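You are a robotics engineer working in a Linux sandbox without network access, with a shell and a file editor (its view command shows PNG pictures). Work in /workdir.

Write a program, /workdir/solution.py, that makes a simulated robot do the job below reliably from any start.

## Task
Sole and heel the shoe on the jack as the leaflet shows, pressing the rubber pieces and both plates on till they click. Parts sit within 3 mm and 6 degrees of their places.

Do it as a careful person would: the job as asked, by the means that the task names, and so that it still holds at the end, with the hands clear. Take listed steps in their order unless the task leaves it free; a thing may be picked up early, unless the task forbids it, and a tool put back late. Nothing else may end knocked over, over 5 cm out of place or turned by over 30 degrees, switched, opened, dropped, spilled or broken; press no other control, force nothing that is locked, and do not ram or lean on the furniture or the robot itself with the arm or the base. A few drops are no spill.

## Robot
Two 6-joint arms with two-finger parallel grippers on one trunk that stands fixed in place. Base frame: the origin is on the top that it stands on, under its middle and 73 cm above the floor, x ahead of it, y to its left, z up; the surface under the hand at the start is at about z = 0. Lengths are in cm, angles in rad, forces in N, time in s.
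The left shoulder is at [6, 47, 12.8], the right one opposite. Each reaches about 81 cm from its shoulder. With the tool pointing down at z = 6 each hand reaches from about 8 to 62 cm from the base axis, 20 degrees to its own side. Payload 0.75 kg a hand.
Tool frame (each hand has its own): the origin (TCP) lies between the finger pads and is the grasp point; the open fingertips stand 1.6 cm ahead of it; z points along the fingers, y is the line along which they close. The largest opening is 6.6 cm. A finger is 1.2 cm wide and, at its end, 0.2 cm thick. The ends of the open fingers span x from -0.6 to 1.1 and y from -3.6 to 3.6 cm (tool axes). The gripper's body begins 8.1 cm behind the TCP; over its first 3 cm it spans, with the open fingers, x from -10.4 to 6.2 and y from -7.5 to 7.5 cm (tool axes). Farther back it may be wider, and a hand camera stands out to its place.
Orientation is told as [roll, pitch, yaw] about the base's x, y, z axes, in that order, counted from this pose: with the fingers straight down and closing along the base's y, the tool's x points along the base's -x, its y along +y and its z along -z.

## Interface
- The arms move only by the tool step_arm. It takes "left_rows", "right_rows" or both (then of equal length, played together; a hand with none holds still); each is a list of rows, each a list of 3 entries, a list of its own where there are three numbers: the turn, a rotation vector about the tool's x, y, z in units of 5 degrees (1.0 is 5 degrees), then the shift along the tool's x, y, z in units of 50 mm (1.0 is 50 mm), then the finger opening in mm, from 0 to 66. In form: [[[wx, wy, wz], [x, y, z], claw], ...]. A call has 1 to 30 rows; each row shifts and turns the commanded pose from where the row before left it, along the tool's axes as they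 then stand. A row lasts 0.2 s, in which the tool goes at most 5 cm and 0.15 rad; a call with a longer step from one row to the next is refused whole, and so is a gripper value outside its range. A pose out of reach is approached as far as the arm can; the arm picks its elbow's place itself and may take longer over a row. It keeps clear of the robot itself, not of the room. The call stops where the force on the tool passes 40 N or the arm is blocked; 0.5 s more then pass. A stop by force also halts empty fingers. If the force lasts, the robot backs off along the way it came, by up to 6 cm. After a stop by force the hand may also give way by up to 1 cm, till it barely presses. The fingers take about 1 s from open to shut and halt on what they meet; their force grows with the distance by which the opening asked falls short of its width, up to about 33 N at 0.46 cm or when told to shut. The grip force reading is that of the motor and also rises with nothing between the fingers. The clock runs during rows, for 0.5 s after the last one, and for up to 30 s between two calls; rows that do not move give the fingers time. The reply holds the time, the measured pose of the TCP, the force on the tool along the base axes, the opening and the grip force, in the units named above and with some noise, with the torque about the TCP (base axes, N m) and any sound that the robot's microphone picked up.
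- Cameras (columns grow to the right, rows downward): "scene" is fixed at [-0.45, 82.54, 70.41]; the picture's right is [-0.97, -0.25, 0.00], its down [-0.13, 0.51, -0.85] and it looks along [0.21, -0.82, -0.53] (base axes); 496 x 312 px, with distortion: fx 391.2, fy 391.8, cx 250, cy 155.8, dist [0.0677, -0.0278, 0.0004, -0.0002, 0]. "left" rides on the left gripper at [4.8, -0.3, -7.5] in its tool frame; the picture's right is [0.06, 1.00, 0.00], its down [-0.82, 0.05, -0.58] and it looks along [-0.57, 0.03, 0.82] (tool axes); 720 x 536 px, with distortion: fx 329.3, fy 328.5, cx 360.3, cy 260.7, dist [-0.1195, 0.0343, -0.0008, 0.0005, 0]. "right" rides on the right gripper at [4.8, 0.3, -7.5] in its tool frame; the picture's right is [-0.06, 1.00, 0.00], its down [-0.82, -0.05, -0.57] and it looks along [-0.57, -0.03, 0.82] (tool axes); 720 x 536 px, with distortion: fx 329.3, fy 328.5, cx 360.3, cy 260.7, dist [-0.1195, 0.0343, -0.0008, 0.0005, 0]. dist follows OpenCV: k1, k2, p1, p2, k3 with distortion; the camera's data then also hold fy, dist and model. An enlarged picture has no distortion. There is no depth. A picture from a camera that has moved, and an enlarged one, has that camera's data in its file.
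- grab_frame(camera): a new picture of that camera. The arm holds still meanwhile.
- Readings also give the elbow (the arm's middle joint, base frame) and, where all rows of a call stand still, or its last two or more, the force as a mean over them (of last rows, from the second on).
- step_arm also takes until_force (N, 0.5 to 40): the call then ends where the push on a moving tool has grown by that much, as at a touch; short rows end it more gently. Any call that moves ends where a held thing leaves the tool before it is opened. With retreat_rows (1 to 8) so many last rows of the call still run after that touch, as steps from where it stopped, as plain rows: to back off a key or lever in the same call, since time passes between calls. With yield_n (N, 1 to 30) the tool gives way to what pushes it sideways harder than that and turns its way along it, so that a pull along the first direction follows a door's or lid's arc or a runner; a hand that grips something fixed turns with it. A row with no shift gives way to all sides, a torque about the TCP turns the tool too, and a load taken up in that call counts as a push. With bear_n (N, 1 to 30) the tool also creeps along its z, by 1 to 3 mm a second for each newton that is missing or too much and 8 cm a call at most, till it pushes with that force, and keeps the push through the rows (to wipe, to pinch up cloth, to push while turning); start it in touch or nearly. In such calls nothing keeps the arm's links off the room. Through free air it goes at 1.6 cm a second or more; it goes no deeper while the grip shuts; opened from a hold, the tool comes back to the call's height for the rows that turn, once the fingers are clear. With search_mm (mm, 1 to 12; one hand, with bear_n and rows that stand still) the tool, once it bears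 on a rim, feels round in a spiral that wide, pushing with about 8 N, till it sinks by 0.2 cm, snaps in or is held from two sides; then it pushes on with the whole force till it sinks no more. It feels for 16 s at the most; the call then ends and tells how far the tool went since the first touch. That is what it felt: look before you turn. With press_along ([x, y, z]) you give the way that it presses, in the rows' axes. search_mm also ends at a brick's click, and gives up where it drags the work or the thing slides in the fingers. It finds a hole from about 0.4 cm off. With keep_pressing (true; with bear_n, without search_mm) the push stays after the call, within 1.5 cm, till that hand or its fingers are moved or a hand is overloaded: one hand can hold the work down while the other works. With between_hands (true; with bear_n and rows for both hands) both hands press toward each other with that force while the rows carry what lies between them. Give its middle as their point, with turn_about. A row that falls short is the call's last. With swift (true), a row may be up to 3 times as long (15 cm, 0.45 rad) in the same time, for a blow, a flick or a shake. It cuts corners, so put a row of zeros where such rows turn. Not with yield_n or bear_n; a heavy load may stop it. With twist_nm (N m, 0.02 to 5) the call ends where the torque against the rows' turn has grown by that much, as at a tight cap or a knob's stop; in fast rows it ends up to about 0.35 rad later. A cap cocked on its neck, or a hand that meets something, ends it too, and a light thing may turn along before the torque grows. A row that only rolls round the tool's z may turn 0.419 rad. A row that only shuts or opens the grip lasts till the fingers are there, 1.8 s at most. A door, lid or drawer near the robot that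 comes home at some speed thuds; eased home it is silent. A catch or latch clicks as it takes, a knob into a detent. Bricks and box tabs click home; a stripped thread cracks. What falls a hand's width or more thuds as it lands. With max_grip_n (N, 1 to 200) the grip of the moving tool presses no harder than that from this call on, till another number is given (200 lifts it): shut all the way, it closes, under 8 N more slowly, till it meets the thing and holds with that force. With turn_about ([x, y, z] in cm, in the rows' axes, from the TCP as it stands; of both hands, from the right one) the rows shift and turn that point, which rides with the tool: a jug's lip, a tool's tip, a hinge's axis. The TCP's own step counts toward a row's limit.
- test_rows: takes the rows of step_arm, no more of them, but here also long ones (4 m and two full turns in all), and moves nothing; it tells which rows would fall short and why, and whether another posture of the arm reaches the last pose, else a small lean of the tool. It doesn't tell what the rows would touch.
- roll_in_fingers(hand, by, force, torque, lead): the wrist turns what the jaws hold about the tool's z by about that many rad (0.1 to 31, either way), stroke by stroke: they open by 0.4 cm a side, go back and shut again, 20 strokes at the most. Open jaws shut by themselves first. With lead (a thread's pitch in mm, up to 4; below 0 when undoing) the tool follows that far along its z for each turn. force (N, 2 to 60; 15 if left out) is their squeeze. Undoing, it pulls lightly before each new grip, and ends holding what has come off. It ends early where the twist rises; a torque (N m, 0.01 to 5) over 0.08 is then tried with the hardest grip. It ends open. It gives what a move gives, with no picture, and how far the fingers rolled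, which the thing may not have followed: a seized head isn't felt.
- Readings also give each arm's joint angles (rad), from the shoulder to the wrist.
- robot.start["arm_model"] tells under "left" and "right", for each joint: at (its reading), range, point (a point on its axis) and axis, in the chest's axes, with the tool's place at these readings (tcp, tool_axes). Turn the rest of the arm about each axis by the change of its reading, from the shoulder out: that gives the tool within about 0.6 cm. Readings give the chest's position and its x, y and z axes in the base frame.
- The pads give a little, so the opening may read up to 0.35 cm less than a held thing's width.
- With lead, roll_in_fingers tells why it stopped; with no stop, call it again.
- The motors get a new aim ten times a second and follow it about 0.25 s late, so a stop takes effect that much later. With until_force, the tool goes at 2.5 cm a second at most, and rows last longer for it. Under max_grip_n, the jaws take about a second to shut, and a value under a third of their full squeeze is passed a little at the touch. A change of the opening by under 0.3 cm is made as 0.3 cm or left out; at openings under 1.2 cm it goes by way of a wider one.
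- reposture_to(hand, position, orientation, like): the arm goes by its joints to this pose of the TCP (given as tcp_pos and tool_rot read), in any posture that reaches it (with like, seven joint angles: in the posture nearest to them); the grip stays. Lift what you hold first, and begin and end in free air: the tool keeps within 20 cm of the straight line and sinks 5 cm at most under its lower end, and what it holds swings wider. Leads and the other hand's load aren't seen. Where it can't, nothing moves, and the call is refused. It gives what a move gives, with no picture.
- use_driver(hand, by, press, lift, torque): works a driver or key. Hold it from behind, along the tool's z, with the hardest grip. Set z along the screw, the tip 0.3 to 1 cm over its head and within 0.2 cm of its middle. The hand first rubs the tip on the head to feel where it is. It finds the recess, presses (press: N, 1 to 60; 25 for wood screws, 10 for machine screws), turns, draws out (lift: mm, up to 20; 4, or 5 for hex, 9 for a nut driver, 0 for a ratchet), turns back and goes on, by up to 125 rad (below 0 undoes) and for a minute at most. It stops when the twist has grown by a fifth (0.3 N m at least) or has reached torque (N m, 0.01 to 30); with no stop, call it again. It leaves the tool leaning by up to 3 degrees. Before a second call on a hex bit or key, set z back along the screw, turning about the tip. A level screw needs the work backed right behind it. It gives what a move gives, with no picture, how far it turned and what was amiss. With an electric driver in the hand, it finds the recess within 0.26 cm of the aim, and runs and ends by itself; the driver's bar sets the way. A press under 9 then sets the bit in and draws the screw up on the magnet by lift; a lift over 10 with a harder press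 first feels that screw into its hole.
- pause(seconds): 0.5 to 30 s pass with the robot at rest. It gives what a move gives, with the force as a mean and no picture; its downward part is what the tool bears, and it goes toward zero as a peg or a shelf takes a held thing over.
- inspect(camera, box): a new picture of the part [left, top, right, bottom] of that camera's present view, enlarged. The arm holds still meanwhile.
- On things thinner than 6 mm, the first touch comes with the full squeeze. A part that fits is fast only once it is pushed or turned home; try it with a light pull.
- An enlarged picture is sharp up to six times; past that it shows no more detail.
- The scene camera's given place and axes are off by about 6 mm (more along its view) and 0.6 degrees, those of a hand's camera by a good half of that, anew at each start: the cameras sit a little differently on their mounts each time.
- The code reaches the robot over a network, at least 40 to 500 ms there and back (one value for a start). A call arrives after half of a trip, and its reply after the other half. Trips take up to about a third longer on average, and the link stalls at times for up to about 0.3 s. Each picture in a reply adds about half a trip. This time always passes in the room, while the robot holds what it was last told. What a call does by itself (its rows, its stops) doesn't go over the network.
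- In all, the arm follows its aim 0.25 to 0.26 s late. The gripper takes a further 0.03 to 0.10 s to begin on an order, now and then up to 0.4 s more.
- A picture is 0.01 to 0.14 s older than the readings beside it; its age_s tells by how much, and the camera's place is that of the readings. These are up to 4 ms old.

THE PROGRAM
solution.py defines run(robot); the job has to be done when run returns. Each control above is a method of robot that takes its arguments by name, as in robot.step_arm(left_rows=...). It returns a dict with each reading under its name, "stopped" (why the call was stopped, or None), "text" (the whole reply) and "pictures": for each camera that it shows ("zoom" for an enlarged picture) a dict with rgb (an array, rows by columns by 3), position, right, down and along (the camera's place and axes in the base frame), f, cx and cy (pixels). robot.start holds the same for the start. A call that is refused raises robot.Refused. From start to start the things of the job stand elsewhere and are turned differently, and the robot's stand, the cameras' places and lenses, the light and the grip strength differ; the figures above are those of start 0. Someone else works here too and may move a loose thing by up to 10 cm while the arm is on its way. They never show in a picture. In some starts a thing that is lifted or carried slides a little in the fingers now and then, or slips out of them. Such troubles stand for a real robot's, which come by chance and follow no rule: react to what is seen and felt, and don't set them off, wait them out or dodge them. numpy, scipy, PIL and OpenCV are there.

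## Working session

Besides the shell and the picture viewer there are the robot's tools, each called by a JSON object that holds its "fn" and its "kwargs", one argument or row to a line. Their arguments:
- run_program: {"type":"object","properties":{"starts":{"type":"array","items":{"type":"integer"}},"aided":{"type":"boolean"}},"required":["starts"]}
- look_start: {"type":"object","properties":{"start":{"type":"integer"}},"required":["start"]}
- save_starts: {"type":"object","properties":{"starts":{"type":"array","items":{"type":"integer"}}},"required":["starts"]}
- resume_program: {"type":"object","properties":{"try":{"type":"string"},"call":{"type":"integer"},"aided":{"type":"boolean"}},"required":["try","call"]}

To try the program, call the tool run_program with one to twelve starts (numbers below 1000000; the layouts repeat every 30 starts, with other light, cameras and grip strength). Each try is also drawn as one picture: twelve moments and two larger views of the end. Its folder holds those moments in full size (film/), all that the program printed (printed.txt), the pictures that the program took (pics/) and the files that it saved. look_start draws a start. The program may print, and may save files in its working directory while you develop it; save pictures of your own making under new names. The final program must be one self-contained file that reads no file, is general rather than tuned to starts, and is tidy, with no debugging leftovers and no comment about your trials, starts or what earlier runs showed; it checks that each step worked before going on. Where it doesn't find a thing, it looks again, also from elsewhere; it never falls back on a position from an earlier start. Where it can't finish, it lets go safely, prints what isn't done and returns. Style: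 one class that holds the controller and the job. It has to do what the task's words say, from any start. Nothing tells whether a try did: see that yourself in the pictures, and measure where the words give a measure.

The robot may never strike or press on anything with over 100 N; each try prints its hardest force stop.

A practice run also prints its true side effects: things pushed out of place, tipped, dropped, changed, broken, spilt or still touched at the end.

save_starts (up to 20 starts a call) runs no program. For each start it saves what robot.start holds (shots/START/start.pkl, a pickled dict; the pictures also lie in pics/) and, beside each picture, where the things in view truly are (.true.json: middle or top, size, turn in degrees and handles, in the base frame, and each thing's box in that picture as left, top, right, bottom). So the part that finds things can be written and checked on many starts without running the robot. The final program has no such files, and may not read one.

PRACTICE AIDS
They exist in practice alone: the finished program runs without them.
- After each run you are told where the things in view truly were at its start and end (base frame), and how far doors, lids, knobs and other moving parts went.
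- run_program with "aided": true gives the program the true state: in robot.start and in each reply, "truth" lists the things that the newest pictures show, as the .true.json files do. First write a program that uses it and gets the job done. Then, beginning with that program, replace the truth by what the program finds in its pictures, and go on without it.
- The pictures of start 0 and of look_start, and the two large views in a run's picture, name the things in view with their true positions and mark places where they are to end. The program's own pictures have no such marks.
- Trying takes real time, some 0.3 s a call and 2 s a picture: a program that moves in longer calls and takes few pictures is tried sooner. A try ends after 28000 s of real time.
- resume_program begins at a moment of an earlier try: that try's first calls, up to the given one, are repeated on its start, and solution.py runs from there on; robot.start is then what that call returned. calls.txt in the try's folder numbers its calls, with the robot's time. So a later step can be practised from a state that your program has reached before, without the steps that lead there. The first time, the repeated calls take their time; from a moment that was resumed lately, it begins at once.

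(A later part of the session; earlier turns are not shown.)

```bash
cd /workdir; ls; wc -l src/*; cat build.py hook.py
```

```text
__pycache__
an10.py
ba0.py
ba1.pkl
ba1.py
ba2.pkl
ba2.py
build.py
cams8.pkl
cob.py
dev.py
edge.py
err1.py
err2.py
err3.py
fing.py
fits14.pkl
fk.py
hook.py
lay.py
lay2.py
ld.py
mont.py
parts0.py
parts1.pkl
parts1.py
parts2.py
pics
plot.py
refine.py
runs
shank.pkl
shoeviews.pkl
shots
sole.pkl
solution.py
src
start0
surv.pkl
t.py
t2.py
t3.py
v
vis.py
  158 src/a_base.py
  201 src/b_shapes.py
  294 src/c_vision.py
  404 src/d_control.py
   31 src/x_collect.py
 1088 total
import sys,glob
parts=[open(p).read() for p in sorted(glob.glob('/workdir/src/[a-e]_*.py'))]
core=''.join(parts)
open('/workdir/cob.py','w').write(core)
tail=open(f'/workdir/src/{sys.argv[1]}.py').read() if len(sys.argv)>1 else None
if tail is not None: open('/workdir/solution.py','w').write(core+tail)
"""dev only: logging wrapper around the solution's class"""
import pickle,time,numpy as np,cv2,os
np.set_printoptions(precision=3,suppress=True,linewidth=200)
def log(*a):
    with open('log.txt','a') as f: print(*a,file=f)
def pack(view):
    d=dict(vars(view));a=d.pop('arm');d['armname']=a.name;d['gap']=a.gap;d['mount']=a.mount;d['table']=a.table;d['held']=None if a.held is None else (a.held.part.name,a.held.pose)
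    d['image']=np.clip(view.image*256,0,65535).astype(np.uint16) if False else None
    d['hidden']=None
    return d
class Spy:
    def __init__(s,robot): s._r=robot;s.calls=0;s.time=0;s.pic=None;s.truth=robot.start.get('truth');s.start=robot.start;s.Refused=robot.Refused;s.npic=0
    def __getattr__(s,n):
        f=getattr(s._r,n)
        def g(**k):
            s.calls+=1
            o=f(**k)
            s.time=o.get('time',s.time)
            if o.get('pictures'): s.pic=list(o['pictures'].values())[0];s.npic+=1
            if o.get('truth'): s.truth=o['truth']
            extra=[l for l in o['text'].split('\n') if not l.startswith(('time','left_','right_','chest')) and 'joints allow' not in l]
            if extra and n not in('inspect','grab_frame'): log(f'   [{s.calls} t={s.time}]',n,extra)
            return o
        return g
def wrap(cls):
    class Dev(cls):
        def __init__(s,robot):
            s.views=[];s.t0=time.time();super().__init__(Spy(robot))
        def say(s,*a): log(f'[{s.robot.calls} t={s.robot.time:.0f} real={time.time()-s.t0:.0f}]',*a)
        def photo(s,*a,**k):
            v=super().photo(*a,**k);v.n=len(s.views);v.rgb=s.robot.pic['rgb'];v.truth=s.robot.truth;v.call=s.robot.calls
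            s.views.append(pack(v));return v
        def sight_shoe(s,view,result):
            from_=s.shoe.copy();r=result.pose@np.linalg.inv(s.reference_seat)
            super().sight_shoe(view,result)
            s.say('shoe seen',view.n,view.arm.name,'sup %.2f seen %.2f'%(result.support,result.seen),'miss',r[:3,3]-from_[:3,3],np.degrees(cv2.Rodrigues(r[:3,:3]@from_[:3,:3].T)[0].ravel()),'shoe',s.shoe[:3,3])
        def save(s):
            st=dict(shoe=s.shoe,arms=[{k:v for k,v in vars(a).items() if k not in('held',)} for a in s.arms],sightings=[{**vars(x),'arm':x.arm.name} for x in s.sightings])
            pickle.dump((s.views,st),open('views.pkl','wb'))
    return Dev
```

```bash
cd /workdir; cat src/a_base.py src/b_shapes.py
```

```text
"""Sole and heel the shoe on the jack, in the order of the leaflet.

Every thing is found by fitting its known outline to the edges in the hand cameras' pictures.
The shoe also serves as the target on which both arms calibrate their own joints. Lengths are
in cm, angles in rad, and poses are 4 x 4 matrices. A twist is a small motion: a turn about
a pivot, then a shift, both along the base axes.
"""
import itertools
from types import SimpleNamespace as Record

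import cv2
import numpy as np
from numpy.linalg import inv, norm
from scipy.ndimage import gaussian_filter1d
from scipy.optimize import lsq_linear
from scipy.spatial.transform import Rotation

# ---------------------------------------------------------------------------- rigid motions


def shift(x=0.0, y=0.0, z=0.0):
    pose = np.eye(4)
    pose[:3, 3] = x, y, z
    return pose


def turn(x=0.0, y=0.0, z=0.0):
    pose = np.eye(4)
    pose[:3, :3] = cv2.Rodrigues(np.array([x, y, z], float))[0]
    return pose


def turn_of(pose):
    return Rotation.from_matrix(pose[:3, :3]).as_rotvec()


def carry(pose, points):
    return np.asarray(points, float) @ pose[:3, :3].T + pose[:3, 3]


def twisted(pose, twist, pivot):
    return shift(*(pivot + twist[3:])) @ turn(*twist[:3]) @ shift(*-pivot) @ pose


def twist_between(start, end, pivot):
    motion = end @ inv(start)
    return np.r_[turn_of(motion), carry(motion, pivot) - pivot]


def slant(pose):
    """Angle between a frame's z and the vertical."""
    return np.arccos(np.clip(pose[2, 2], -1, 1))


def unit(vectors):
    return vectors / (norm(vectors, axis=-1, keepdims=True) + 1e-12)


# ---------------------------------------------------------------------------- the arms
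# The "tool" frame has the TCP's axes and lies midway between the ends of the fingers.

DOWN = np.diag([-1.0, 1.0, -1.0, 1.0])
TIPS = shift(0.4, 0.0, 1.6)
ELBOW_OFFSET, UPPER_ARM, FOREARM, HAND = 5.955, 30.0, 30.0, 19.97
LOWEST = np.array([-1.9, -1.5, 0.5, -2.9, 0.2, -2.95])
HIGHEST = np.array([1.9, 1.15, 2.85, 2.9, 2.1, 2.95])
OPEN = 6.6


def shoulder(side):
    return np.array([6.0, -47.0 * side, 12.8])


def links(side, q):
    """Frames of the upper arm, the forearm and the TCP; side is +1 right, -1 left."""
    upper = shift(*shoulder(side)) @ turn(z=side * q[0]) @ turn(y=q[1])
    fore = upper @ shift(ELBOW_OFFSET, 0, UPPER_ARM) @ turn(y=q[2])
    wrist = fore @ shift(z=FOREARM) @ turn(z=side * q[3]) @ turn(y=q[4]) @ turn(z=side * q[5])
    return upper, fore, wrist @ shift(z=HAND)


def forward(side, q):
    return links(side, q)[2]


def inverse(side, tcp):
    """Joint angles for a TCP pose, elbow up; a pose that is too far gives an elbow out of range."""
    wrist = tcp[:3, 3] - HAND * tcp[:3, 2] - shoulder(side)
    upper = np.hypot(ELBOW_OFFSET, UPPER_ARM)
    crook = np.arctan2(ELBOW_OFFSET, UPPER_ARM)
    bend = np.arccos(np.clip((wrist @ wrist - upper**2 - FOREARM**2) / (2 * upper * FOREARM), -1, 0.97))
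    waist = np.arctan2(wrist[1], wrist[0])
    lean = np.arctan2(norm(wrist[:2]), wrist[2]) - crook
    lean -= np.arctan2(FOREARM * np.sin(bend), upper + FOREARM * np.cos(bend))
    rest = (turn(z=waist) @ turn(y=lean + bend + crook)).T @ tcp
    return np.array([side * waist, lean, bend + crook, side * np.arctan2(rest[1, 2], rest[0, 2]),
                     np.arccos(np.clip(rest[2, 2], -1, 1)), side * np.arctan2(rest[2, 1], -rest[2, 0])])


def in_range(q, margin=0.0):
    return bool(np.all(q > LOWEST + margin) and np.all(q < HIGHEST - margin))


def lead(side, q, sense):
    """How far each joint's command must run ahead to overcome weight and friction."""
    reach = norm(forward(side, q)[:2, 3] - shoulder(side)[:2])
    rising = np.array([0.0025, -0.003, 0.0, 0.002, 0.0045, 0.003])
    falling = np.array([0.0025, 0.007 + 0.00066 * reach, 0.011, 0.002, 0.0045, 0.003])
    return np.where(sense > 0, rising, -falling)


def tcp_of(reply, name):
    pose = shift(*reply[name + "_tcp_pos"])
    pose[:3, :3] = Rotation.from_euler("xyz", reply[name + "_tool_rot"]).as_matrix()
    return pose @ DOWN


def camera_of(picture):
    pose = shift(*picture["position"])
    axes = np.c_[picture["right"], picture["down"], picture["along"]]
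    pose[:3, :3] = Rotation.from_matrix(axes).as_matrix()
    return pose


def both_fingers(points, opening):
    """Points given for one finger, with y counted outward from its pad, on both fingers."""
    points = np.asarray(points, float) + [0, opening / 2, 0]
    return np.vstack([points, points * [1, -1, 1]])


FINGER_EDGES = [((0.5, 0, 0), (-0.5, 0, 0), 8), ((-0.5, 0, 0), (-2.156, 0.46, -4.6), 30),
                ((0.5, 0.165, 0), (1.013, 1.325, -2.6), 30)]
FINGER_HULL = [(0.5, 0, 0), (-0.5, 0, 0), (0.5, 0.17, 0), (-2.8, 0.5, -6), (1.02, 1.35, -2.6),
               (1.7, 2.2, -4.5), (2.8, 2.2, -6.5), (2.6, 0.5, -6.5), (-2.2, 0.2, -8), (2.0, 2.2, -8)]
FINGER_POINTS = [(x * (0.5 + 0.35 * d), y * (0.2 + 0.42 * d) + 0.08 * d * (1 - y), -d)
                 for d in (0, 0.8, 1.8, 3.2, 5) for x in (-1, 1) for y in (0, 1)]
BODY_BALLS = np.array([(0, y, -10.8, 2.4) for y in (-5.7, -2, 2, 5.7)]
                      + [(-9.4, y, -13.4, 2.3) for y in (-0.8, 0.8)]
                      + [(-5.5, 0, -14.5, 1.8), (5, 0, -9.8, 1.3), (0, 0, -15, 3.2), (0, 0, -21, 3.6)])
ARM_BALLS = [np.array([(0, 0, z) for z in (18, 24, 30)]),
             np.array([(0, 0, z) for z in (0, 6, 12, 18, 24)])]
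ARM_RADIUS = 3.6


def block(pose, low, high):
    """An obstacle: the box between two corners that are given in the frame of pose."""
    low, high = np.array(low, float), np.array(high, float)
    return inv(pose @ shift(*(low + high) / 2)), (high - low) / 2


def gaps(blocks, points):
    """Distance of each point from the nearest block, negative inside."""
    frames = np.array([frame for frame, _ in blocks])
    halves = np.array([half for _, half in blocks])
    local = points @ frames[:, :3, :3].transpose(0, 2, 1) + frames[:, None, :3, 3]
    beyond = np.abs(local) - halves[:, None]
    return (norm(np.maximum(beyond, 0), axis=2) + np.minimum(beyond.max(axis=2), 0)).min(axis=0)


# ---------------------------------------------------------------------------- the shoe and its parts
# Shoe frame: origin under the middle of the shoe at the height of the heel seat, x to the toe.

SEAT_HEIGHT = 13.35
STATIONS = -12.5 * np.cos(np.arange(25) * np.pi / 24)
INNER_SIDE = [-0.4, -0.92, -1.6, -2.21, -2.71, -3.03, -3.095, -3.055, -2.905, -2.65, -2.46, -2.66, -3.085,
              -3.62, -4.18, -4.48, -4.51, -4.465, -4.3, -3.89, -3.33, -2.7, -2.05, -1.41, -0.97]
OUTER_SIDE = [0.41, 0.915, 1.595, 2.205, 2.695, 3.01, 3.075, 3.04, 2.99, 3.01, 3.115, 3.42, 3.755,
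              4.1, 4.42, 4.51, 4.33, 4.1, 3.735, 3.14, 2.42, 1.66, 0.93, 0.24, -0.21]
HEEL_PINS = [(-9.997, -0.004), (-7.367, -0.004)]
TOE_PINS = [(10.618, 0.758), (10.618, -1.635)]
PAD_HOLES = [(3.54, -0.04), (7.73, -0.04)]
BRASS_HOLES = [(-10.946, 1.295), (-10.946, -1.303)]
PIN_RADIUS, HEEL_PIN_TOP, TOE_PIN_TOP = 0.19, 2.95, 2.65


def rise(x):
    """Height of the bare shoe over its heel seat."""
    return np.interp(x, [-5.24, -3.975, 0.25, 1.52], [0.0, 0.185, 1.62, 1.805])


def sole_outline(end=12.5):
    x = np.r_[STATIONS[STATIONS < end], end]
    return np.vstack([np.c_[x, np.interp(x, STATIONS, INNER_SIDE)],
                      np.c_[x, np.interp(x, STATIONS, OUTER_SIDE)][::-1]])


def rounded(middle, half_length, half_width, corner, steps=1, rear=None):
    """A rectangle whose corners are cut off in so many steps along a circle."""
    points = []
    radii = (corner, rear or corner, rear or corner, corner)
    for quarter, (sign, corner) in enumerate(zip(((1, 1), (-1, 1), (-1, -1), (1, -1)), radii)):
        angle = (quarter + np.linspace(0, 1, steps + 1)) * np.pi / 2
        centre = np.multiply(sign, (half_length - corner, half_width - corner))
        points.append(centre + corner * np.c_[np.cos(angle), np.sin(angle)])
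    return np.vstack(points) + middle


def holes(places, radius=0.25):
    return [rounded(place, radius, radius, radius, 3) for place in places]


def sample(polygon, height, spacing):
    """Points along a polygon that lies on a surface, and the directions of its sides there."""
    points, along = [], []
    for start, end in zip(polygon, np.roll(polygon, -1, axis=0)):
        length = norm(end - start)
        count = int(np.ceil(length / spacing - 1e-6))
        points += [start + (end - start) * (k + 0.5) / count for k in range(count)]
        along += [unit(end - start)] * count
    points, along = np.array(points), np.array(along)
    slope = (height(points[:, 0] + 0.01 * along[:, 0]) - height(points[:, 0])) / 0.01
    return np.c_[points, height(points[:, 0])], unit(np.c_[along, slope])


def slab(name, outline, thick, level=0.0, bent=False, marks=(), spacing=0.2, grips=(), **more):
    """A flat part, drawn counterclockwise in the shoe frame where it belongs.

    Its own frame lies in the middle of its underside. marks are holes or hollows in its faces, grips
    the lines (x, y, direction) across which it may be pinched. More may be told: colour (mean and
    spread of its tone against the table's), lies (how it may rest on a table), twins (turns that
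    leave it the same), entries (heights over its seat at which it engages), pegs (their length),
    bite (least height of the fingertips over its underside), presses (where to press for the click).
    """
    outline = np.array(outline, float)
    middle = (outline.min(axis=0) + outline.max(axis=0)) / 2
    base = rise(middle[0]) if bent else 0.0

    def height(x):
        return rise(x + middle[0]) - base if bent else np.zeros_like(x)

    def slope(x):
        return (height(x + 0.05) - height(x - 0.05)) / 0.1

    def pinch(x, y, direction):
        frame = shift(*(x, y) - middle) @ turn(z=direction)
        local = carry(inv(frame), rim)
        span = local[np.abs(local[:, 0]) < 0.5, 1]
        x, y, _ = carry(frame, (0, (span.max() + span.min()) / 2, 0))
        return shift(x, y, height(x)) @ turn(y=-np.arctan(slope(x))) @ turn(z=direction), np.ptp(span)

    outline = outline - middle
    rim, along = sample(outline, height, spacing)
    out = unit(np.c_[along[:, 1], -along[:, 0], np.zeros(len(rim))])
    sector = np.round(np.arctan2(out[:, 1], out[:, 0]) / (np.pi / 2)).astype(int) % 4
    lines = [sample(np.array(mark) - middle, height, spacing) for mark in marks]
    inner = np.vstack([rim[:: len(rim) // 12, :2] * [k, k - 0.15] for k in (0.4, 0.75)])
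    usual = dict(pins=[], pieces=[], colour=None, shiny=False, lies=[np.eye(4)], twins=[np.eye(4)], pegs=0.0, bite=0.05, presses=[])
    return Record(name=name, outline=outline, thick=thick, height=height, rim=rim, along=along, out=out,
                  up=unit(np.c_[-slope(rim[:, 0]), np.zeros(len(rim)), np.ones(len(rim))]), sector=sector,
                  weight=len(rim) / 4 / np.bincount(sector)[sector],
                  marks=np.vstack([np.zeros((0, 3))] + [points for points, _ in lines]),
                  marks_along=np.vstack([np.zeros((0, 3))] + [way for _, way in lines]),
                  inner=np.c_[inner, height(inner[:, 0]) + thick], size=norm(rim, axis=1).max(),
                  grips=[pinch(*line) for line in grips], seat=shift(*middle, level + base), **{**usual, **more})


def half_turns(thick, *axes):
    return [np.eye(4)] + [shift(z=thick / 2) @ turn(*np.pi * np.eye(3)[axis]) @ shift(z=-thick / 2) for axis in axes]


def under(part, pose, points, margin=0.0):
    """Which of some points lie within a part's outline, seen from above."""
    outline = carry(pose, part.rim)[:, :2].astype(np.float32)
    return np.array([cv2.pointPolygonTest(outline, (float(x), float(y)), True) > -margin for x, y, _ in points], bool)


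def blocks_of(part, pose, depth=0.0):
    """Boxes that enclose a part, slice by slice, and what lies so deep under it."""
    x = part.rim[:, 0]
    cuts = np.linspace(x.min(), x.max(), int(np.ptp(x) / 1.8) + 2)
    found = []
    for start, end in zip(cuts, cuts[1:]):
        low, high = part.height(np.array([start, end]))
        frame = shift(start, 0, low) @ turn(y=-np.arctan2(high - low, end - start))
        across = part.rim[(x > start - 0.1) & (x < end + 0.1), 1]
        found.append(block(pose @ frame, (0, across.min(), -depth),
                           (np.hypot(end - start, high - low), across.max(), part.thick)))
    return found


def holds_of(part):
    """Every way to pinch a part: the tool's pose in its frame, the width there and a cost."""
    found = []
    for rank, (frame, width) in enumerate(part.grips):
        middle = frame @ shift(z=part.thick / 2)
        faces = [(middle @ turn(y=flip), width, part.thick) for flip in (0, np.pi)]
        faces += [(middle @ turn(x=roll), part.thick, width / 2) for roll in (np.pi / 2, -np.pi / 2) if width < 2]
        for (face, across, depth), side, tilt in itertools.product(faces, (0, np.pi), np.arange(-0.84, 0.85, 0.12)):
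            corner = shift(-0.4 * np.tanh(tilt / 0.3), 0, part.bite - depth / 2 + 0.5 * abs(np.sin(tilt)))
            found.append(Record(tool=face @ turn(z=side) @ corner @ turn(y=tilt) @ DOWN, width=across,
                                up=face[:3, 2], cost=0.15 * rank + 1.5 * tilt**2))
    return found


TAN = (0.13, -0.2, 0.03), (0.03, 0.06, 0.17)
BROWN = (0.16, 0.018, -0.45), (0.035, 0.035, 0.18)
BLACK = (-0.115, 0.213, -0.88), (0.03, 0.035, 0.22)
STEEL = (-0.105, 0.185, 0.15), (0.03, 0.04, 0.35)
WHITE = (-0.09, 0.15, 0.3), (0.03, 0.04, 0.2)
HEEL_GRIPS = [(-6.1, 0, 0.05), (-7.2, 0, 0.03)]

SHOE = slab("shoe", sole_outline(), 0.0, bent=True, spacing=0.3,
            marks=[rounded((5.88, -0.062), 2.965, 2.467, 1.193), rounded((-1.863, 0.38), 4.49, 0.77, 0.0)])
SHOE.pins = [carry(inv(SHOE.seat), [(x, y, rise(x)), (x, y, top)])
             for places, top in ((HEEL_PINS, HEEL_PIN_TOP), (TOE_PINS, TOE_PIN_TOP)) for x, y in places]
SHANK = slab("steel shank", rounded((-1.863, 0.38), 4.4, 0.7, 0.29), 0.3, -0.3, bent=True, spacing=0.12,
             grips=[(x, 0.38, 0) for x in (-1.863, -0.7, -3.0)], colour=STEEL, shiny=True, twins=half_turns(0.3, 1),
             lies=[turn(y=0.24), turn(x=np.pi / 2) @ turn(y=0.24), turn(x=-np.pi / 2) @ turn(y=0.24)],
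             entries=[0.3], bite=0.05)
CORK = slab("cork filler", rounded((5.88, -0.062), 2.895, 2.395, 1.19), 0.4, 1.405,
            grips=[(5.88, -0.062, k * np.pi / 2) for k in (0, 1)] + [(5.88 + x, -0.062, 0) for x in (-1.1, 1.1)],
            colour=((0.21, -0.225, -0.27), (0.04, 0.05, 0.2)), twins=half_turns(0.4, 0, 1, 2), entries=[0.4], bite=0.1)
OUTSOLE = slab("leather outsole", sole_outline(), 0.5, 0.0, bent=True, spacing=0.3,
               marks=holes(HEEL_PINS + TOE_PINS + PAD_HOLES), grips=[(-3.8, 0, 0.09)], colour=TAN,
               lies=[turn(y=0.1)], entries=[HEEL_PIN_TOP, TOE_PIN_TOP - 1.805])
LIFTS = [slab(f"{kind} heel lift", sole_outline(-5.38), 0.5, level, marks=holes(HEEL_PINS, 0.28), grips=HEEL_GRIPS,
              colour=colour, entries=[HEEL_PIN_TOP - level])
         for level, (kind, colour) in zip((0.5, 1.0, 1.5, 2.0), [("brown", BROWN), ("tan", TAN)] * 2)]
RUBBER = slab("rubber heel piece", sole_outline(-5.38), 0.6, 2.5, marks=holes(HEEL_PINS + BRASS_HOLES),
              grips=HEEL_GRIPS, colour=BLACK, entries=[HEEL_PIN_TOP - 2.5], presses=[(0.26, 0)])
BRASS = slab("brass heel plate", [(-12.28, 0.87), (-12.28, -0.87), (-11.95, -1.43), (-11.45, -1.95), (-10.9, -2.32),
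                                  (-10.25, -2.6), (-9.65, -2.735), (-9.65, 2.735), (-10.25, 2.6), (-10.9, 2.32),
                                  (-11.45, 1.95), (-11.95, 1.43)], 0.4, 3.1, spacing=0.15,
             grips=[(-11, 0, np.pi / 2), (-9.9, 0, 0)], colour=((0.12, -0.75, 0.0), (0.1, 0.25, 0.35)),
             shiny=True, entries=[0.4], pegs=0.4, presses=[(0, 0)])
PAD = slab("rubber grip pad", rounded((5.635, -0.04), 3.295, 2.69, 1.8, 4, 1.37), 0.4, 2.305,
           grips=[(x, 0, 0) for x in (5.5, 4.4, 6.6)], colour=BLACK, entries=[0.45], pegs=0.45, presses=[(0, 0)])
TOE = slab("steel toe plate", [(9.63, -3.72), (10.45, -3.25), (11.1, -2.77), (11.55, -2.32), (11.97, -1.85),
                               (12.345, -1.22), (12.345, 0.0), (11.97, 0.73), (11.55, 1.29), (11.1, 1.82),
                               (10.45, 2.44), (9.63, 3.035)], 0.4, 2.305, marks=holes(TOE_PINS), spacing=0.15,
           grips=[(11, -0.6, np.pi / 2)], colour=STEEL, shiny=True, entries=[TOE_PIN_TOP - 2.305], presses=[(-0.37, -0.1)])
LEAFLET_ORDER = [SHANK, CORK, OUTSOLE, *LIFTS, RUBBER, BRASS, PAD, TOE]

# The boards' posts: corners (x, y, x, y) and height.
SOLE_POSTS = [(3.3, -6.7, 7.7, -2.3, 3.6), (-10.3, -6.05, -7.2, -2.95, 1.8), (-5.1, 4.8, -4.1, 7.2, 3.6),
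              (-12.9, 4.8, -11.9, 7.2, 1.8), (-0.1, 4.7, 3.1, 7.3, 1.8), (9.3, 4.7, 12.1, 7.3, 1.8)]
BOARD = slab("board", rounded((0, 0), 14, 9, 0.0), 0.8, spacing=0.4, colour=WHITE)
LEAFLET = slab("leaflet", rounded((0, 0), 21, 14.1, 0.0), 0.0, spacing=0.7, colour=WHITE)


def assembly(placed):
    """The shoe with some (part, pose in the shoe frame) on it, less the edges that these cover."""
    layers = [(SHOE, SHOE.seat)] + placed
    pieces = []
    for k, (part, pose) in enumerate(layers):
        rim, marks = np.ones(len(part.rim), bool), np.ones(len(part.marks), bool)
        for later in layers[k + 1:]:
            if later[0] is not SHANK and later[0] is not CORK:
                rim &= ~under(*later, carry(pose, part.rim), 0.3)
                marks &= ~under(*later, carry(pose, part.marks), 0.1)
        if part is not SHANK and part is not CORK and rim.any():
            changes = dict(weight=part.weight * rim, marks=part.marks[marks], marks_along=part.marks_along[marks], pins=[])
            pieces.append((Record(**{**vars(part), **changes}), pose))
    pins = []
    for foot, top in (carry(SHOE.seat, pin) for pin in SHOE.pins):
        foot[2] += sum(part.thick for part, pose in placed if under(part, pose, [foot])[0])
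        if top[2] > foot[2] + 0.3:
            pins.append((foot, top))
    return Record(rim=None, marks=np.zeros((0, 3)), marks_along=np.zeros((0, 3)), pieces=pieces, pins=pins)
```

```bash
cd /workdir; cat src/c_vision.py
```

```text
# ---------------------------------------------------------------------------- seeing


def project(view, points):
    local = carry(inv(view.pose), points)
    return view.centre + view.f * local[:, :2] / np.maximum(local[:, 2:], 0.5)


def pixels_at(image, places):
    places = np.clip(places, -1e4, 1e4).astype(np.float32).reshape(len(places), -1, 2)
    return cv2.remap(image, places, None, cv2.INTER_LINEAR, borderMode=cv2.BORDER_REPLICATE)


def in_sight(view, points):
    return pixels_at(view.hidden, project(view, points))[:, 0] == 0


def hide(view, polygon, margin):
    """Mark what lies behind a polygon of pixels, so that no edge is taken from there."""
    polygon = np.clip(polygon, -1e4, 1e4).astype(np.int32)
    cv2.fillPoly(view.hidden, [polygon], 255)
    cv2.polylines(view.hidden, [polygon], True, 255, 2 * int(margin))


def hide_part(view, part, pose):
    for z in (0.0, part.thick):
        hide(view, project(view, carry(pose, part.rim + [0, 0, z])), 5)


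def rim_edges(part, eye, f):
    """The edges of a part's rim that a camera at eye can tell apart, as (points, directions, weights)."""
    sight = eye - part.rim
    distance = norm(sight, axis=1)
    over = (sight * part.up).sum(axis=1) > part.thick / 2
    apart = (sight * part.out).sum(axis=1) / distance * part.thick * f / distance
    behind = apart > (4 if part.shiny else 0.7)
    crease = ~behind | (apart > 4)
    shares = (1.0, 0.4) if part.shiny else (0.3, 1.0)
    for shown, top, weight in ((crease, over, np.where(behind, shares[0], 1.0)), (behind, ~over, shares[1])):
        shown = shown & (part.weight > 0)
        yield (part.rim + np.outer(top, [0, 0, part.thick]))[shown], part.along[shown], (part.weight * weight)[shown]


def pin_edges(foot, top, eye):
    ball = top - [0, 0, PIN_RADIUS]
    ray = unit(ball - eye)
    across = unit(np.cross(ray, top - foot))
    beyond = np.cross(across, ray)
    angle = np.linspace(0, np.pi, 9)[:, None]
    yield (ball + PIN_RADIUS * (np.cos(angle) * across + np.sin(angle) * beyond),
           np.cos(angle) * beyond - np.sin(angle) * across, np.ones(9))
    drops = np.outer(np.arange(0.1, (ball - foot)[2] - 0.1, 0.15), [0, 0, 1])
    for sign in (-1, 1):
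        yield ball + sign * PIN_RADIUS * across - drops, unit(drops), np.ones(len(drops))


def edges(part, eye, f):
    """All edges of a model for a camera at eye (in its frame): points, directions and weights."""
    found = [(part.marks, part.marks_along, np.ones(len(part.marks)))]
    if part.rim is not None:
        found = [(part.marks + [0, 0, part.thick * (eye[2] > 0)], *found[0][1:]), *rim_edges(part, eye, f)]
    for foot, top in part.pins:
        found += pin_edges(foot, top, eye)
    for piece, pose in part.pieces:
        points, along, weight = edges(piece, carry(inv(pose), eye), f)
        found.append((carry(pose, points), along @ pose[:3, :3].T, weight))
    return [np.concatenate(column) for column in zip(*found)]


def nearest_edges(view, points, along, reach):
    """For each model point, the image edge across it: normal, distance in pixels, strength."""
    place = project(view, points)
    way = unit(project(view, points + 0.01 * along) - place)
    normal = np.c_[way[:, 1], -way[:, 0]]
    steps = np.arange(-reach - 2, reach + 2.01, 0.5)
    lines = place[:, None] + steps[:, None] * normal[:, None]
    strips = [pixels_at(view.image, lines + k * way[:, None]) for k in (-1.5, 0.0, 1.5)]
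    slope = 2 * norm(gaussian_filter1d(sum(strips) / 3, 1.2, axis=1, order=1), axis=2)
    drift = norm(gaussian_filter1d(strips[2] - strips[0], 1.2, axis=1), axis=2) / 3
    peak = (slope > np.roll(slope, 1, axis=1)) & (slope >= np.roll(slope, -1, axis=1))
    peak &= (slope > view.faint) & (slope > 1.5 * drift) & (np.abs(steps) <= reach)
    peak &= pixels_at(view.hidden, lines) == 0
    merit = peak * np.sqrt(slope) * np.exp(-0.5 * (steps / (0.6 * reach)) ** 2)
    best, each = merit.argmax(axis=1).clip(1, len(steps) - 2), np.arange(len(points))
    before, at, after = (slope[each, best + k] for k in (-1, 0, 1))
    distance = steps[best] + 0.25 * (before - after) / np.minimum(before - 2 * at + after, -1e-6)
    found = merit.max(axis=1) > 0
    return normal, np.where(found, distance, 0.0), np.where(found, at, 0.0)


def fit(view, part, guess, spread, reach):
    """Pull a part's edges onto those of the picture.

    spread is how far off the guess may be (a twist), reach how far away in cm edges are sought.
    The result tells the pose, how well the picture fixes it, the share of the edges in sight
    and the share of those that the picture bears out.
    """
    pose, prior = guess, np.diag(1 / np.square(spread))
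    scale = view.f / max(norm(guess[:3, 3] - view.pose[:3, 3]), 5.0)
    finest = max(2.0, 0.04 * scale)
    widest = np.clip(reach * scale, finest, 30.0)
    for width in np.r_[widest, np.geomspace(widest, finest, 7), finest]:
        points, along, weight = edges(part, carry(inv(pose), view.pose[:3, 3]), view.f)
        points, along = carry(pose, points), along @ pose[:3, :3].T
        visible = in_sight(view, points)
        normal, distance, strength = nearest_edges(view, points, along, width)
        local = carry(inv(view.pose), points)
        depth = np.maximum(local[:, 2:], 0.5)
        pull = np.c_[normal, -(normal * local[:, :2] / depth).sum(axis=1)] * view.f / depth @ view.pose[:3, :3].T
        rows = np.c_[np.cross(points - pose[:3, 3], pull), pull]
        trust = visible * weight * np.minimum(strength / (3 * view.faint), 1) / (1 + (distance / (0.3 * width)) ** 2)
        trust /= (0.5 * width) ** 2
        information = rows.T @ (rows * trust[:, None])
        drawn = twist_between(pose, guess, pose[:3, 3])
        step = np.linalg.solve(information + prior, rows.T @ (trust * distance) + prior @ drawn)
        pose = twisted(pose, step, pose[:3, 3])
    borne = (strength > 0) * np.exp(-np.square(distance / (0.5 * finest)))
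    seen = (weight * visible).sum()
    return Record(pose=pose, information=information, seen=seen / weight.sum(),
                  support=(weight * visible * borne).sum() / max(seen, 1.0))


def direction_maps(image, blur, faint):
    """Twelve maps of how strongly the picture has an edge whose normal points each way."""
    gx, gy = (cv2.Sobel(image, -1, *order) / 8 for order in ((1, 0), (0, 1)))
    cos2, sin2 = (gx * gx - gy * gy).sum(axis=2), 2 * (gx * gy).sum(axis=2)
    power = np.hypot(cos2, sin2) + 1e-9
    gain = np.minimum(np.sqrt(power) / faint, 1) / power
    cos2, sin2 = (cv2.GaussianBlur(channel * gain, (0, 0), blur) for channel in (cos2, sin2))
    return [cos2 * float(np.cos(2 * a)) + sin2 * float(np.sin(2 * a)) for a in np.arange(12) * np.pi / 12]


def best_shifts(maps, places, kinds, weights, size):
    """Score of a template at each of size (columns, rows) shifts; places count from the maps' corner."""
    total = np.zeros(size[::-1], np.float32)
    for (x, y), kind, weight in zip(np.round(places).astype(int), kinds, weights):
        cv2.scaleAdd(maps[kind][y:y + size[1], x:x + size[0]], float(weight), total, total)
    return total


def tone(colours):
    """Redness, blueness and brightness, such that a colour cast or an exposure only shifts them."""
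    red, green, blue = np.moveaxis(np.log(colours + 8), -1, 0)
    return np.stack([red - green, blue - green, green], axis=-1)


def likeness(view, part, colours):
    if part.colour is None or view.table is None:
        return np.ones(colours.shape[:-1], np.float32)
    mean, spread = part.colour
    return (1 + np.square((tone(colours) - view.table - mean) / spread).sum(axis=-1) / 8) ** -2


def plan_maps(view, part, sheet, shape):
    """The picture laid out on a plane: its direction maps, and last its likeness to a part's colour."""
    local = (inv(view.pose) @ sheet)[:3, [0, 1, 3]]
    warp = np.array([[view.f, 0, view.centre[0]], [0, view.f, view.centre[1]], [0, 0, 1]]) @ local
    finer = view.f * norm(sheet[:3, 0]) / norm(local @ [shape[0] / 2, shape[1] / 2, 1])
    flags = cv2.INTER_LINEAR | cv2.WARP_INVERSE_MAP
    image = cv2.warpPerspective(cv2.GaussianBlur(view.image, (0, 0), 0.4 * finer), warp, shape, flags=flags)
    blind = cv2.warpPerspective(view.hidden, warp, shape, flags=flags, borderValue=255) > 0
    blind |= np.add.outer(local[2, 1] * np.arange(shape[1]), local[2, 0] * np.arange(shape[0])) + local[2, 2] < 1
    blind = cv2.dilate(blind.astype(np.uint8), np.ones((3, 3))) > 0
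    maps = direction_maps(image, 1.0, 2.5 * view.faint) + [likeness(view, part, image)]
    return [np.where(blind, 0.2, layer).astype(np.float32) for layer in maps]


def sweep(view, part, planes, half, yaws, count, lie=np.eye(4)):
    """The likeliest poses of a part that lies on one of some planes, up to half = (x, y) from its origin."""
    scale = min(30 / part.size, 6.0)
    border = int(part.size * scale) + 3
    size = np.round(2 * np.array(half) * scale).astype(int) + 1
    picks = np.searchsorted(np.cumsum(part.weight), (np.arange(48) + 0.5) / 48 * part.weight.sum())
    every = len(part.marks) // 16 + 1
    points = carry(lie, np.vstack([part.rim[picks], part.marks[::every]]) + [0, 0, part.thick])
    along = carry(lie, np.vstack([part.along[picks], part.marks_along[::every]]))
    inner = carry(lie, part.inner)
    weights = np.r_[np.full(len(points), 1 / len(points)), np.full(len(inner), 0.6 / len(inner))]
    found = []
    for plane in planes:
        sheet = plane @ shift(*-np.array(half) - border / scale, points[:, 2].mean()) @ np.diag([1 / scale] * 3 + [1])
        maps = plan_maps(view, part, sheet, tuple(int(n) for n in size + 2 * border))
        if maps[12].max() < 0.25:
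            continue
        for yaw in yaws:
            kinds = np.round((np.arctan2(along[:, 1], along[:, 0]) + yaw) * 12 / np.pi + 6).astype(int) % 12
            places = carry(turn(z=yaw), np.vstack([points, inner]))[:, :2] * scale + border
            score = best_shifts(maps, places, np.r_[kinds, [12] * len(inner)], weights, size)
            for _ in range(count):
                _, value, _, place = cv2.minMaxLoc(score)
                found.append((value, plane @ shift(*np.array(place) / scale - half) @ turn(z=yaw) @ lie))
                cv2.circle(score, place, int(1.5 * scale), -1.0, -1)
    kept = []
    for _, pose in sorted(found, key=lambda entry: -entry[0]):
        if all(departure(part, pose, other) > 0.45 * part.size for other in kept):
            kept.append(pose)
            if len(kept) == count:
                break
    return kept


def departure(part, pose, other):
    """How far any point of a part's rim lies from where it would at another pose that looks the same."""
    rim = part.rim[::8]
    return min(norm(carry(pose @ twin, rim) - carry(other, rim), axis=1).max() for twin in part.twins)


def judge(view, part, guess, spread, reach):
    """A fit with its merit: how well edges and colour speak for the part being there."""
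    result = fit(view, part, guess, spread, reach)
    inner = carry(result.pose, part.inner)
    shown = in_sight(view, inner)
    colour = np.median(likeness(view, part, pixels_at(view.image, project(view, inner))[shown, 0])) if shown.any() else 0
    result.merit = result.support * colour**0.3 * min(1.0, 0.4 + 0.75 * result.seen) * (result.seen > 0.3)
    return result


def search(view, part, planes, half, count=4, lies=None):
    """Fits of a part, at any yaw, on some planes; the best comes first."""
    yaws = np.arange(0, 2 * np.pi, 0.09)
    guesses = [pose for lie in lies or part.lies for pose in sweep(view, part, planes, half, yaws, count, lie)]
    results = [judge(view, part, guess, [0.12] * 3 + [0.8] * 3, 0.3 + 0.06 * part.size) for guess in guesses]
    return sorted(results, key=lambda result: -result.merit)


def finger_model(opening):
    points = np.vstack([np.linspace(start, end, count + 2)[1:-1] for start, end, count in FINGER_EDGES])
    along = np.vstack([np.tile(unit(np.subtract(end, start)), (count, 1)) for start, end, count in FINGER_EDGES])
    return Record(rim=None, pins=[], pieces=[], marks=both_fingers(points, opening), marks_along=both_fingers(along, 0))


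def find_fingers(view, tool, opening):
    """Where the fingers are in a picture, as a fit of the tool frame."""
    model = finger_model(opening)
    points, along = model.marks, model.marks_along
    place = project(view, carry(tool, points))
    way = project(view, carry(tool, points + 0.01 * along)) - place
    kinds = np.round(np.arctan2(way[:, 1], way[:, 0]) * 12 / np.pi + 6).astype(int) % 12
    span = int(0.14 * view.f)
    maps = [np.pad(layer, 400) for layer in direction_maps(view.image, 2.0, 6 * view.faint)]
    score = best_shifts(maps, place + 400 - span, kinds, np.ones(len(kinds)), np.array([2 * span + 1] * 2))
    aside = (np.array(cv2.minMaxLoc(score)[3]) - span) / view.f * 9.5
    guess = shift(*view.pose[:3, :2] @ aside) @ tool
    fits = [fit(view, model, shift(*ahead * view.pose[:3, 2]) @ guess, [0.008] * 3 + [0.4] * 3, 0.3)
            for ahead in (0.0, -0.5, 0.5)]
    return max(fits, key=lambda result: result.support)



def polish(view, part, best, spread):
    """Jolt a fit in turn along each of its freedoms, to free it from edges that are not the part's."""
    for _ in range(4):
        middle = best.pose[:3, 3]
        ray, axes = middle - view.pose[:3, 3], best.pose[:3, :3].T
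        jolts = [np.r_[0, 0, 0, way] for way in (0.1 * part.size * axes[0], 0.2 * axes[1], 0.04 * ray)]
        jolts += [np.r_[0.15 * axis, 0, 0, 0] for axis in axes[:2]]
        tried = [judge(view, part, twisted(best.pose, sign * jolt, middle), spread, 0.15 + 0.04 * part.size)
                 for jolt in jolts for sign in (1, -1)]
        before, best = best, max(tried + [best], key=lambda result: result.merit)
        if best.merit < before.merit + 0.02:
            break
    return best


def recognise(view, part, guess, half):
    """The best fit of a part near where it was last seen, also if it now leans or lies otherwise."""
    spread, place = [0.12] * 3 + [0.6] * 3, shift(*guess[:3, 3])
    guesses = [guess] + sweep(view, part, [guess], (half, half), np.arange(-0.2, 0.21, 0.08), 3)
    guesses += [pose @ turn(z=np.pi) for pose in guesses if part is PAD]
    results = [judge(view, part, pose, spread, 0.3 + 0.06 * part.size) for pose in guesses]
    leaning = [place @ turn(lean * np.cos(way), lean * np.sin(way)) for lean, step in ((0.3, 1.05), (0.65, 0.7))
               for way in np.arange(0, 6.2, step)]
    for planes in ([place, shift(z=-1.2) @ place], leaning, None):
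        best = polish(view, part, max(results, key=lambda result: result.merit), spread)
        if best.merit > 0.66 or planes is None:
            return best
        results = [best] + search(view, part, planes, (half, half), 5)


def absorb(thing, view, result):
    """Take a fit as a thing's pose, bettered by what earlier views told unless it has moved since."""
    pose, middle = result.pose, result.pose[:3, 3]
    ray = middle - view.pose[:3, 3]
    doubt = inv(result.information / 10 + np.diag([20.0] * 3 + [1.0] * 3)) + np.diag([0.012**2] * 3 + [0.0] * 3)
    doubt[3:, 3:] += np.outer(ray, ray) * (0.012 if thing.part is not SHANK else 0.02) ** 2
    if thing.view is not None:
        earlier = min((thing.pose @ twin for twin in thing.part.twins), key=lambda other: norm(other - pose))
        miss = twist_between(pose, earlier, middle)
        moved = min(norm(view.q - thing.view.q), 2.0) if view.arm is thing.view.arm else 2.0
        both = inv(doubt + thing.doubt + np.diag([(0.002 + 0.003 * moved) ** 2] * 3 + [(0.015 + 0.12 * moved) ** 2] * 3))
        if miss @ both @ miss < 30:
            pose, doubt = twisted(pose, doubt @ both @ miss, middle), doubt - doubt @ both @ doubt
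    thing.pose, thing.doubt, thing.view = pose, doubt, view
```

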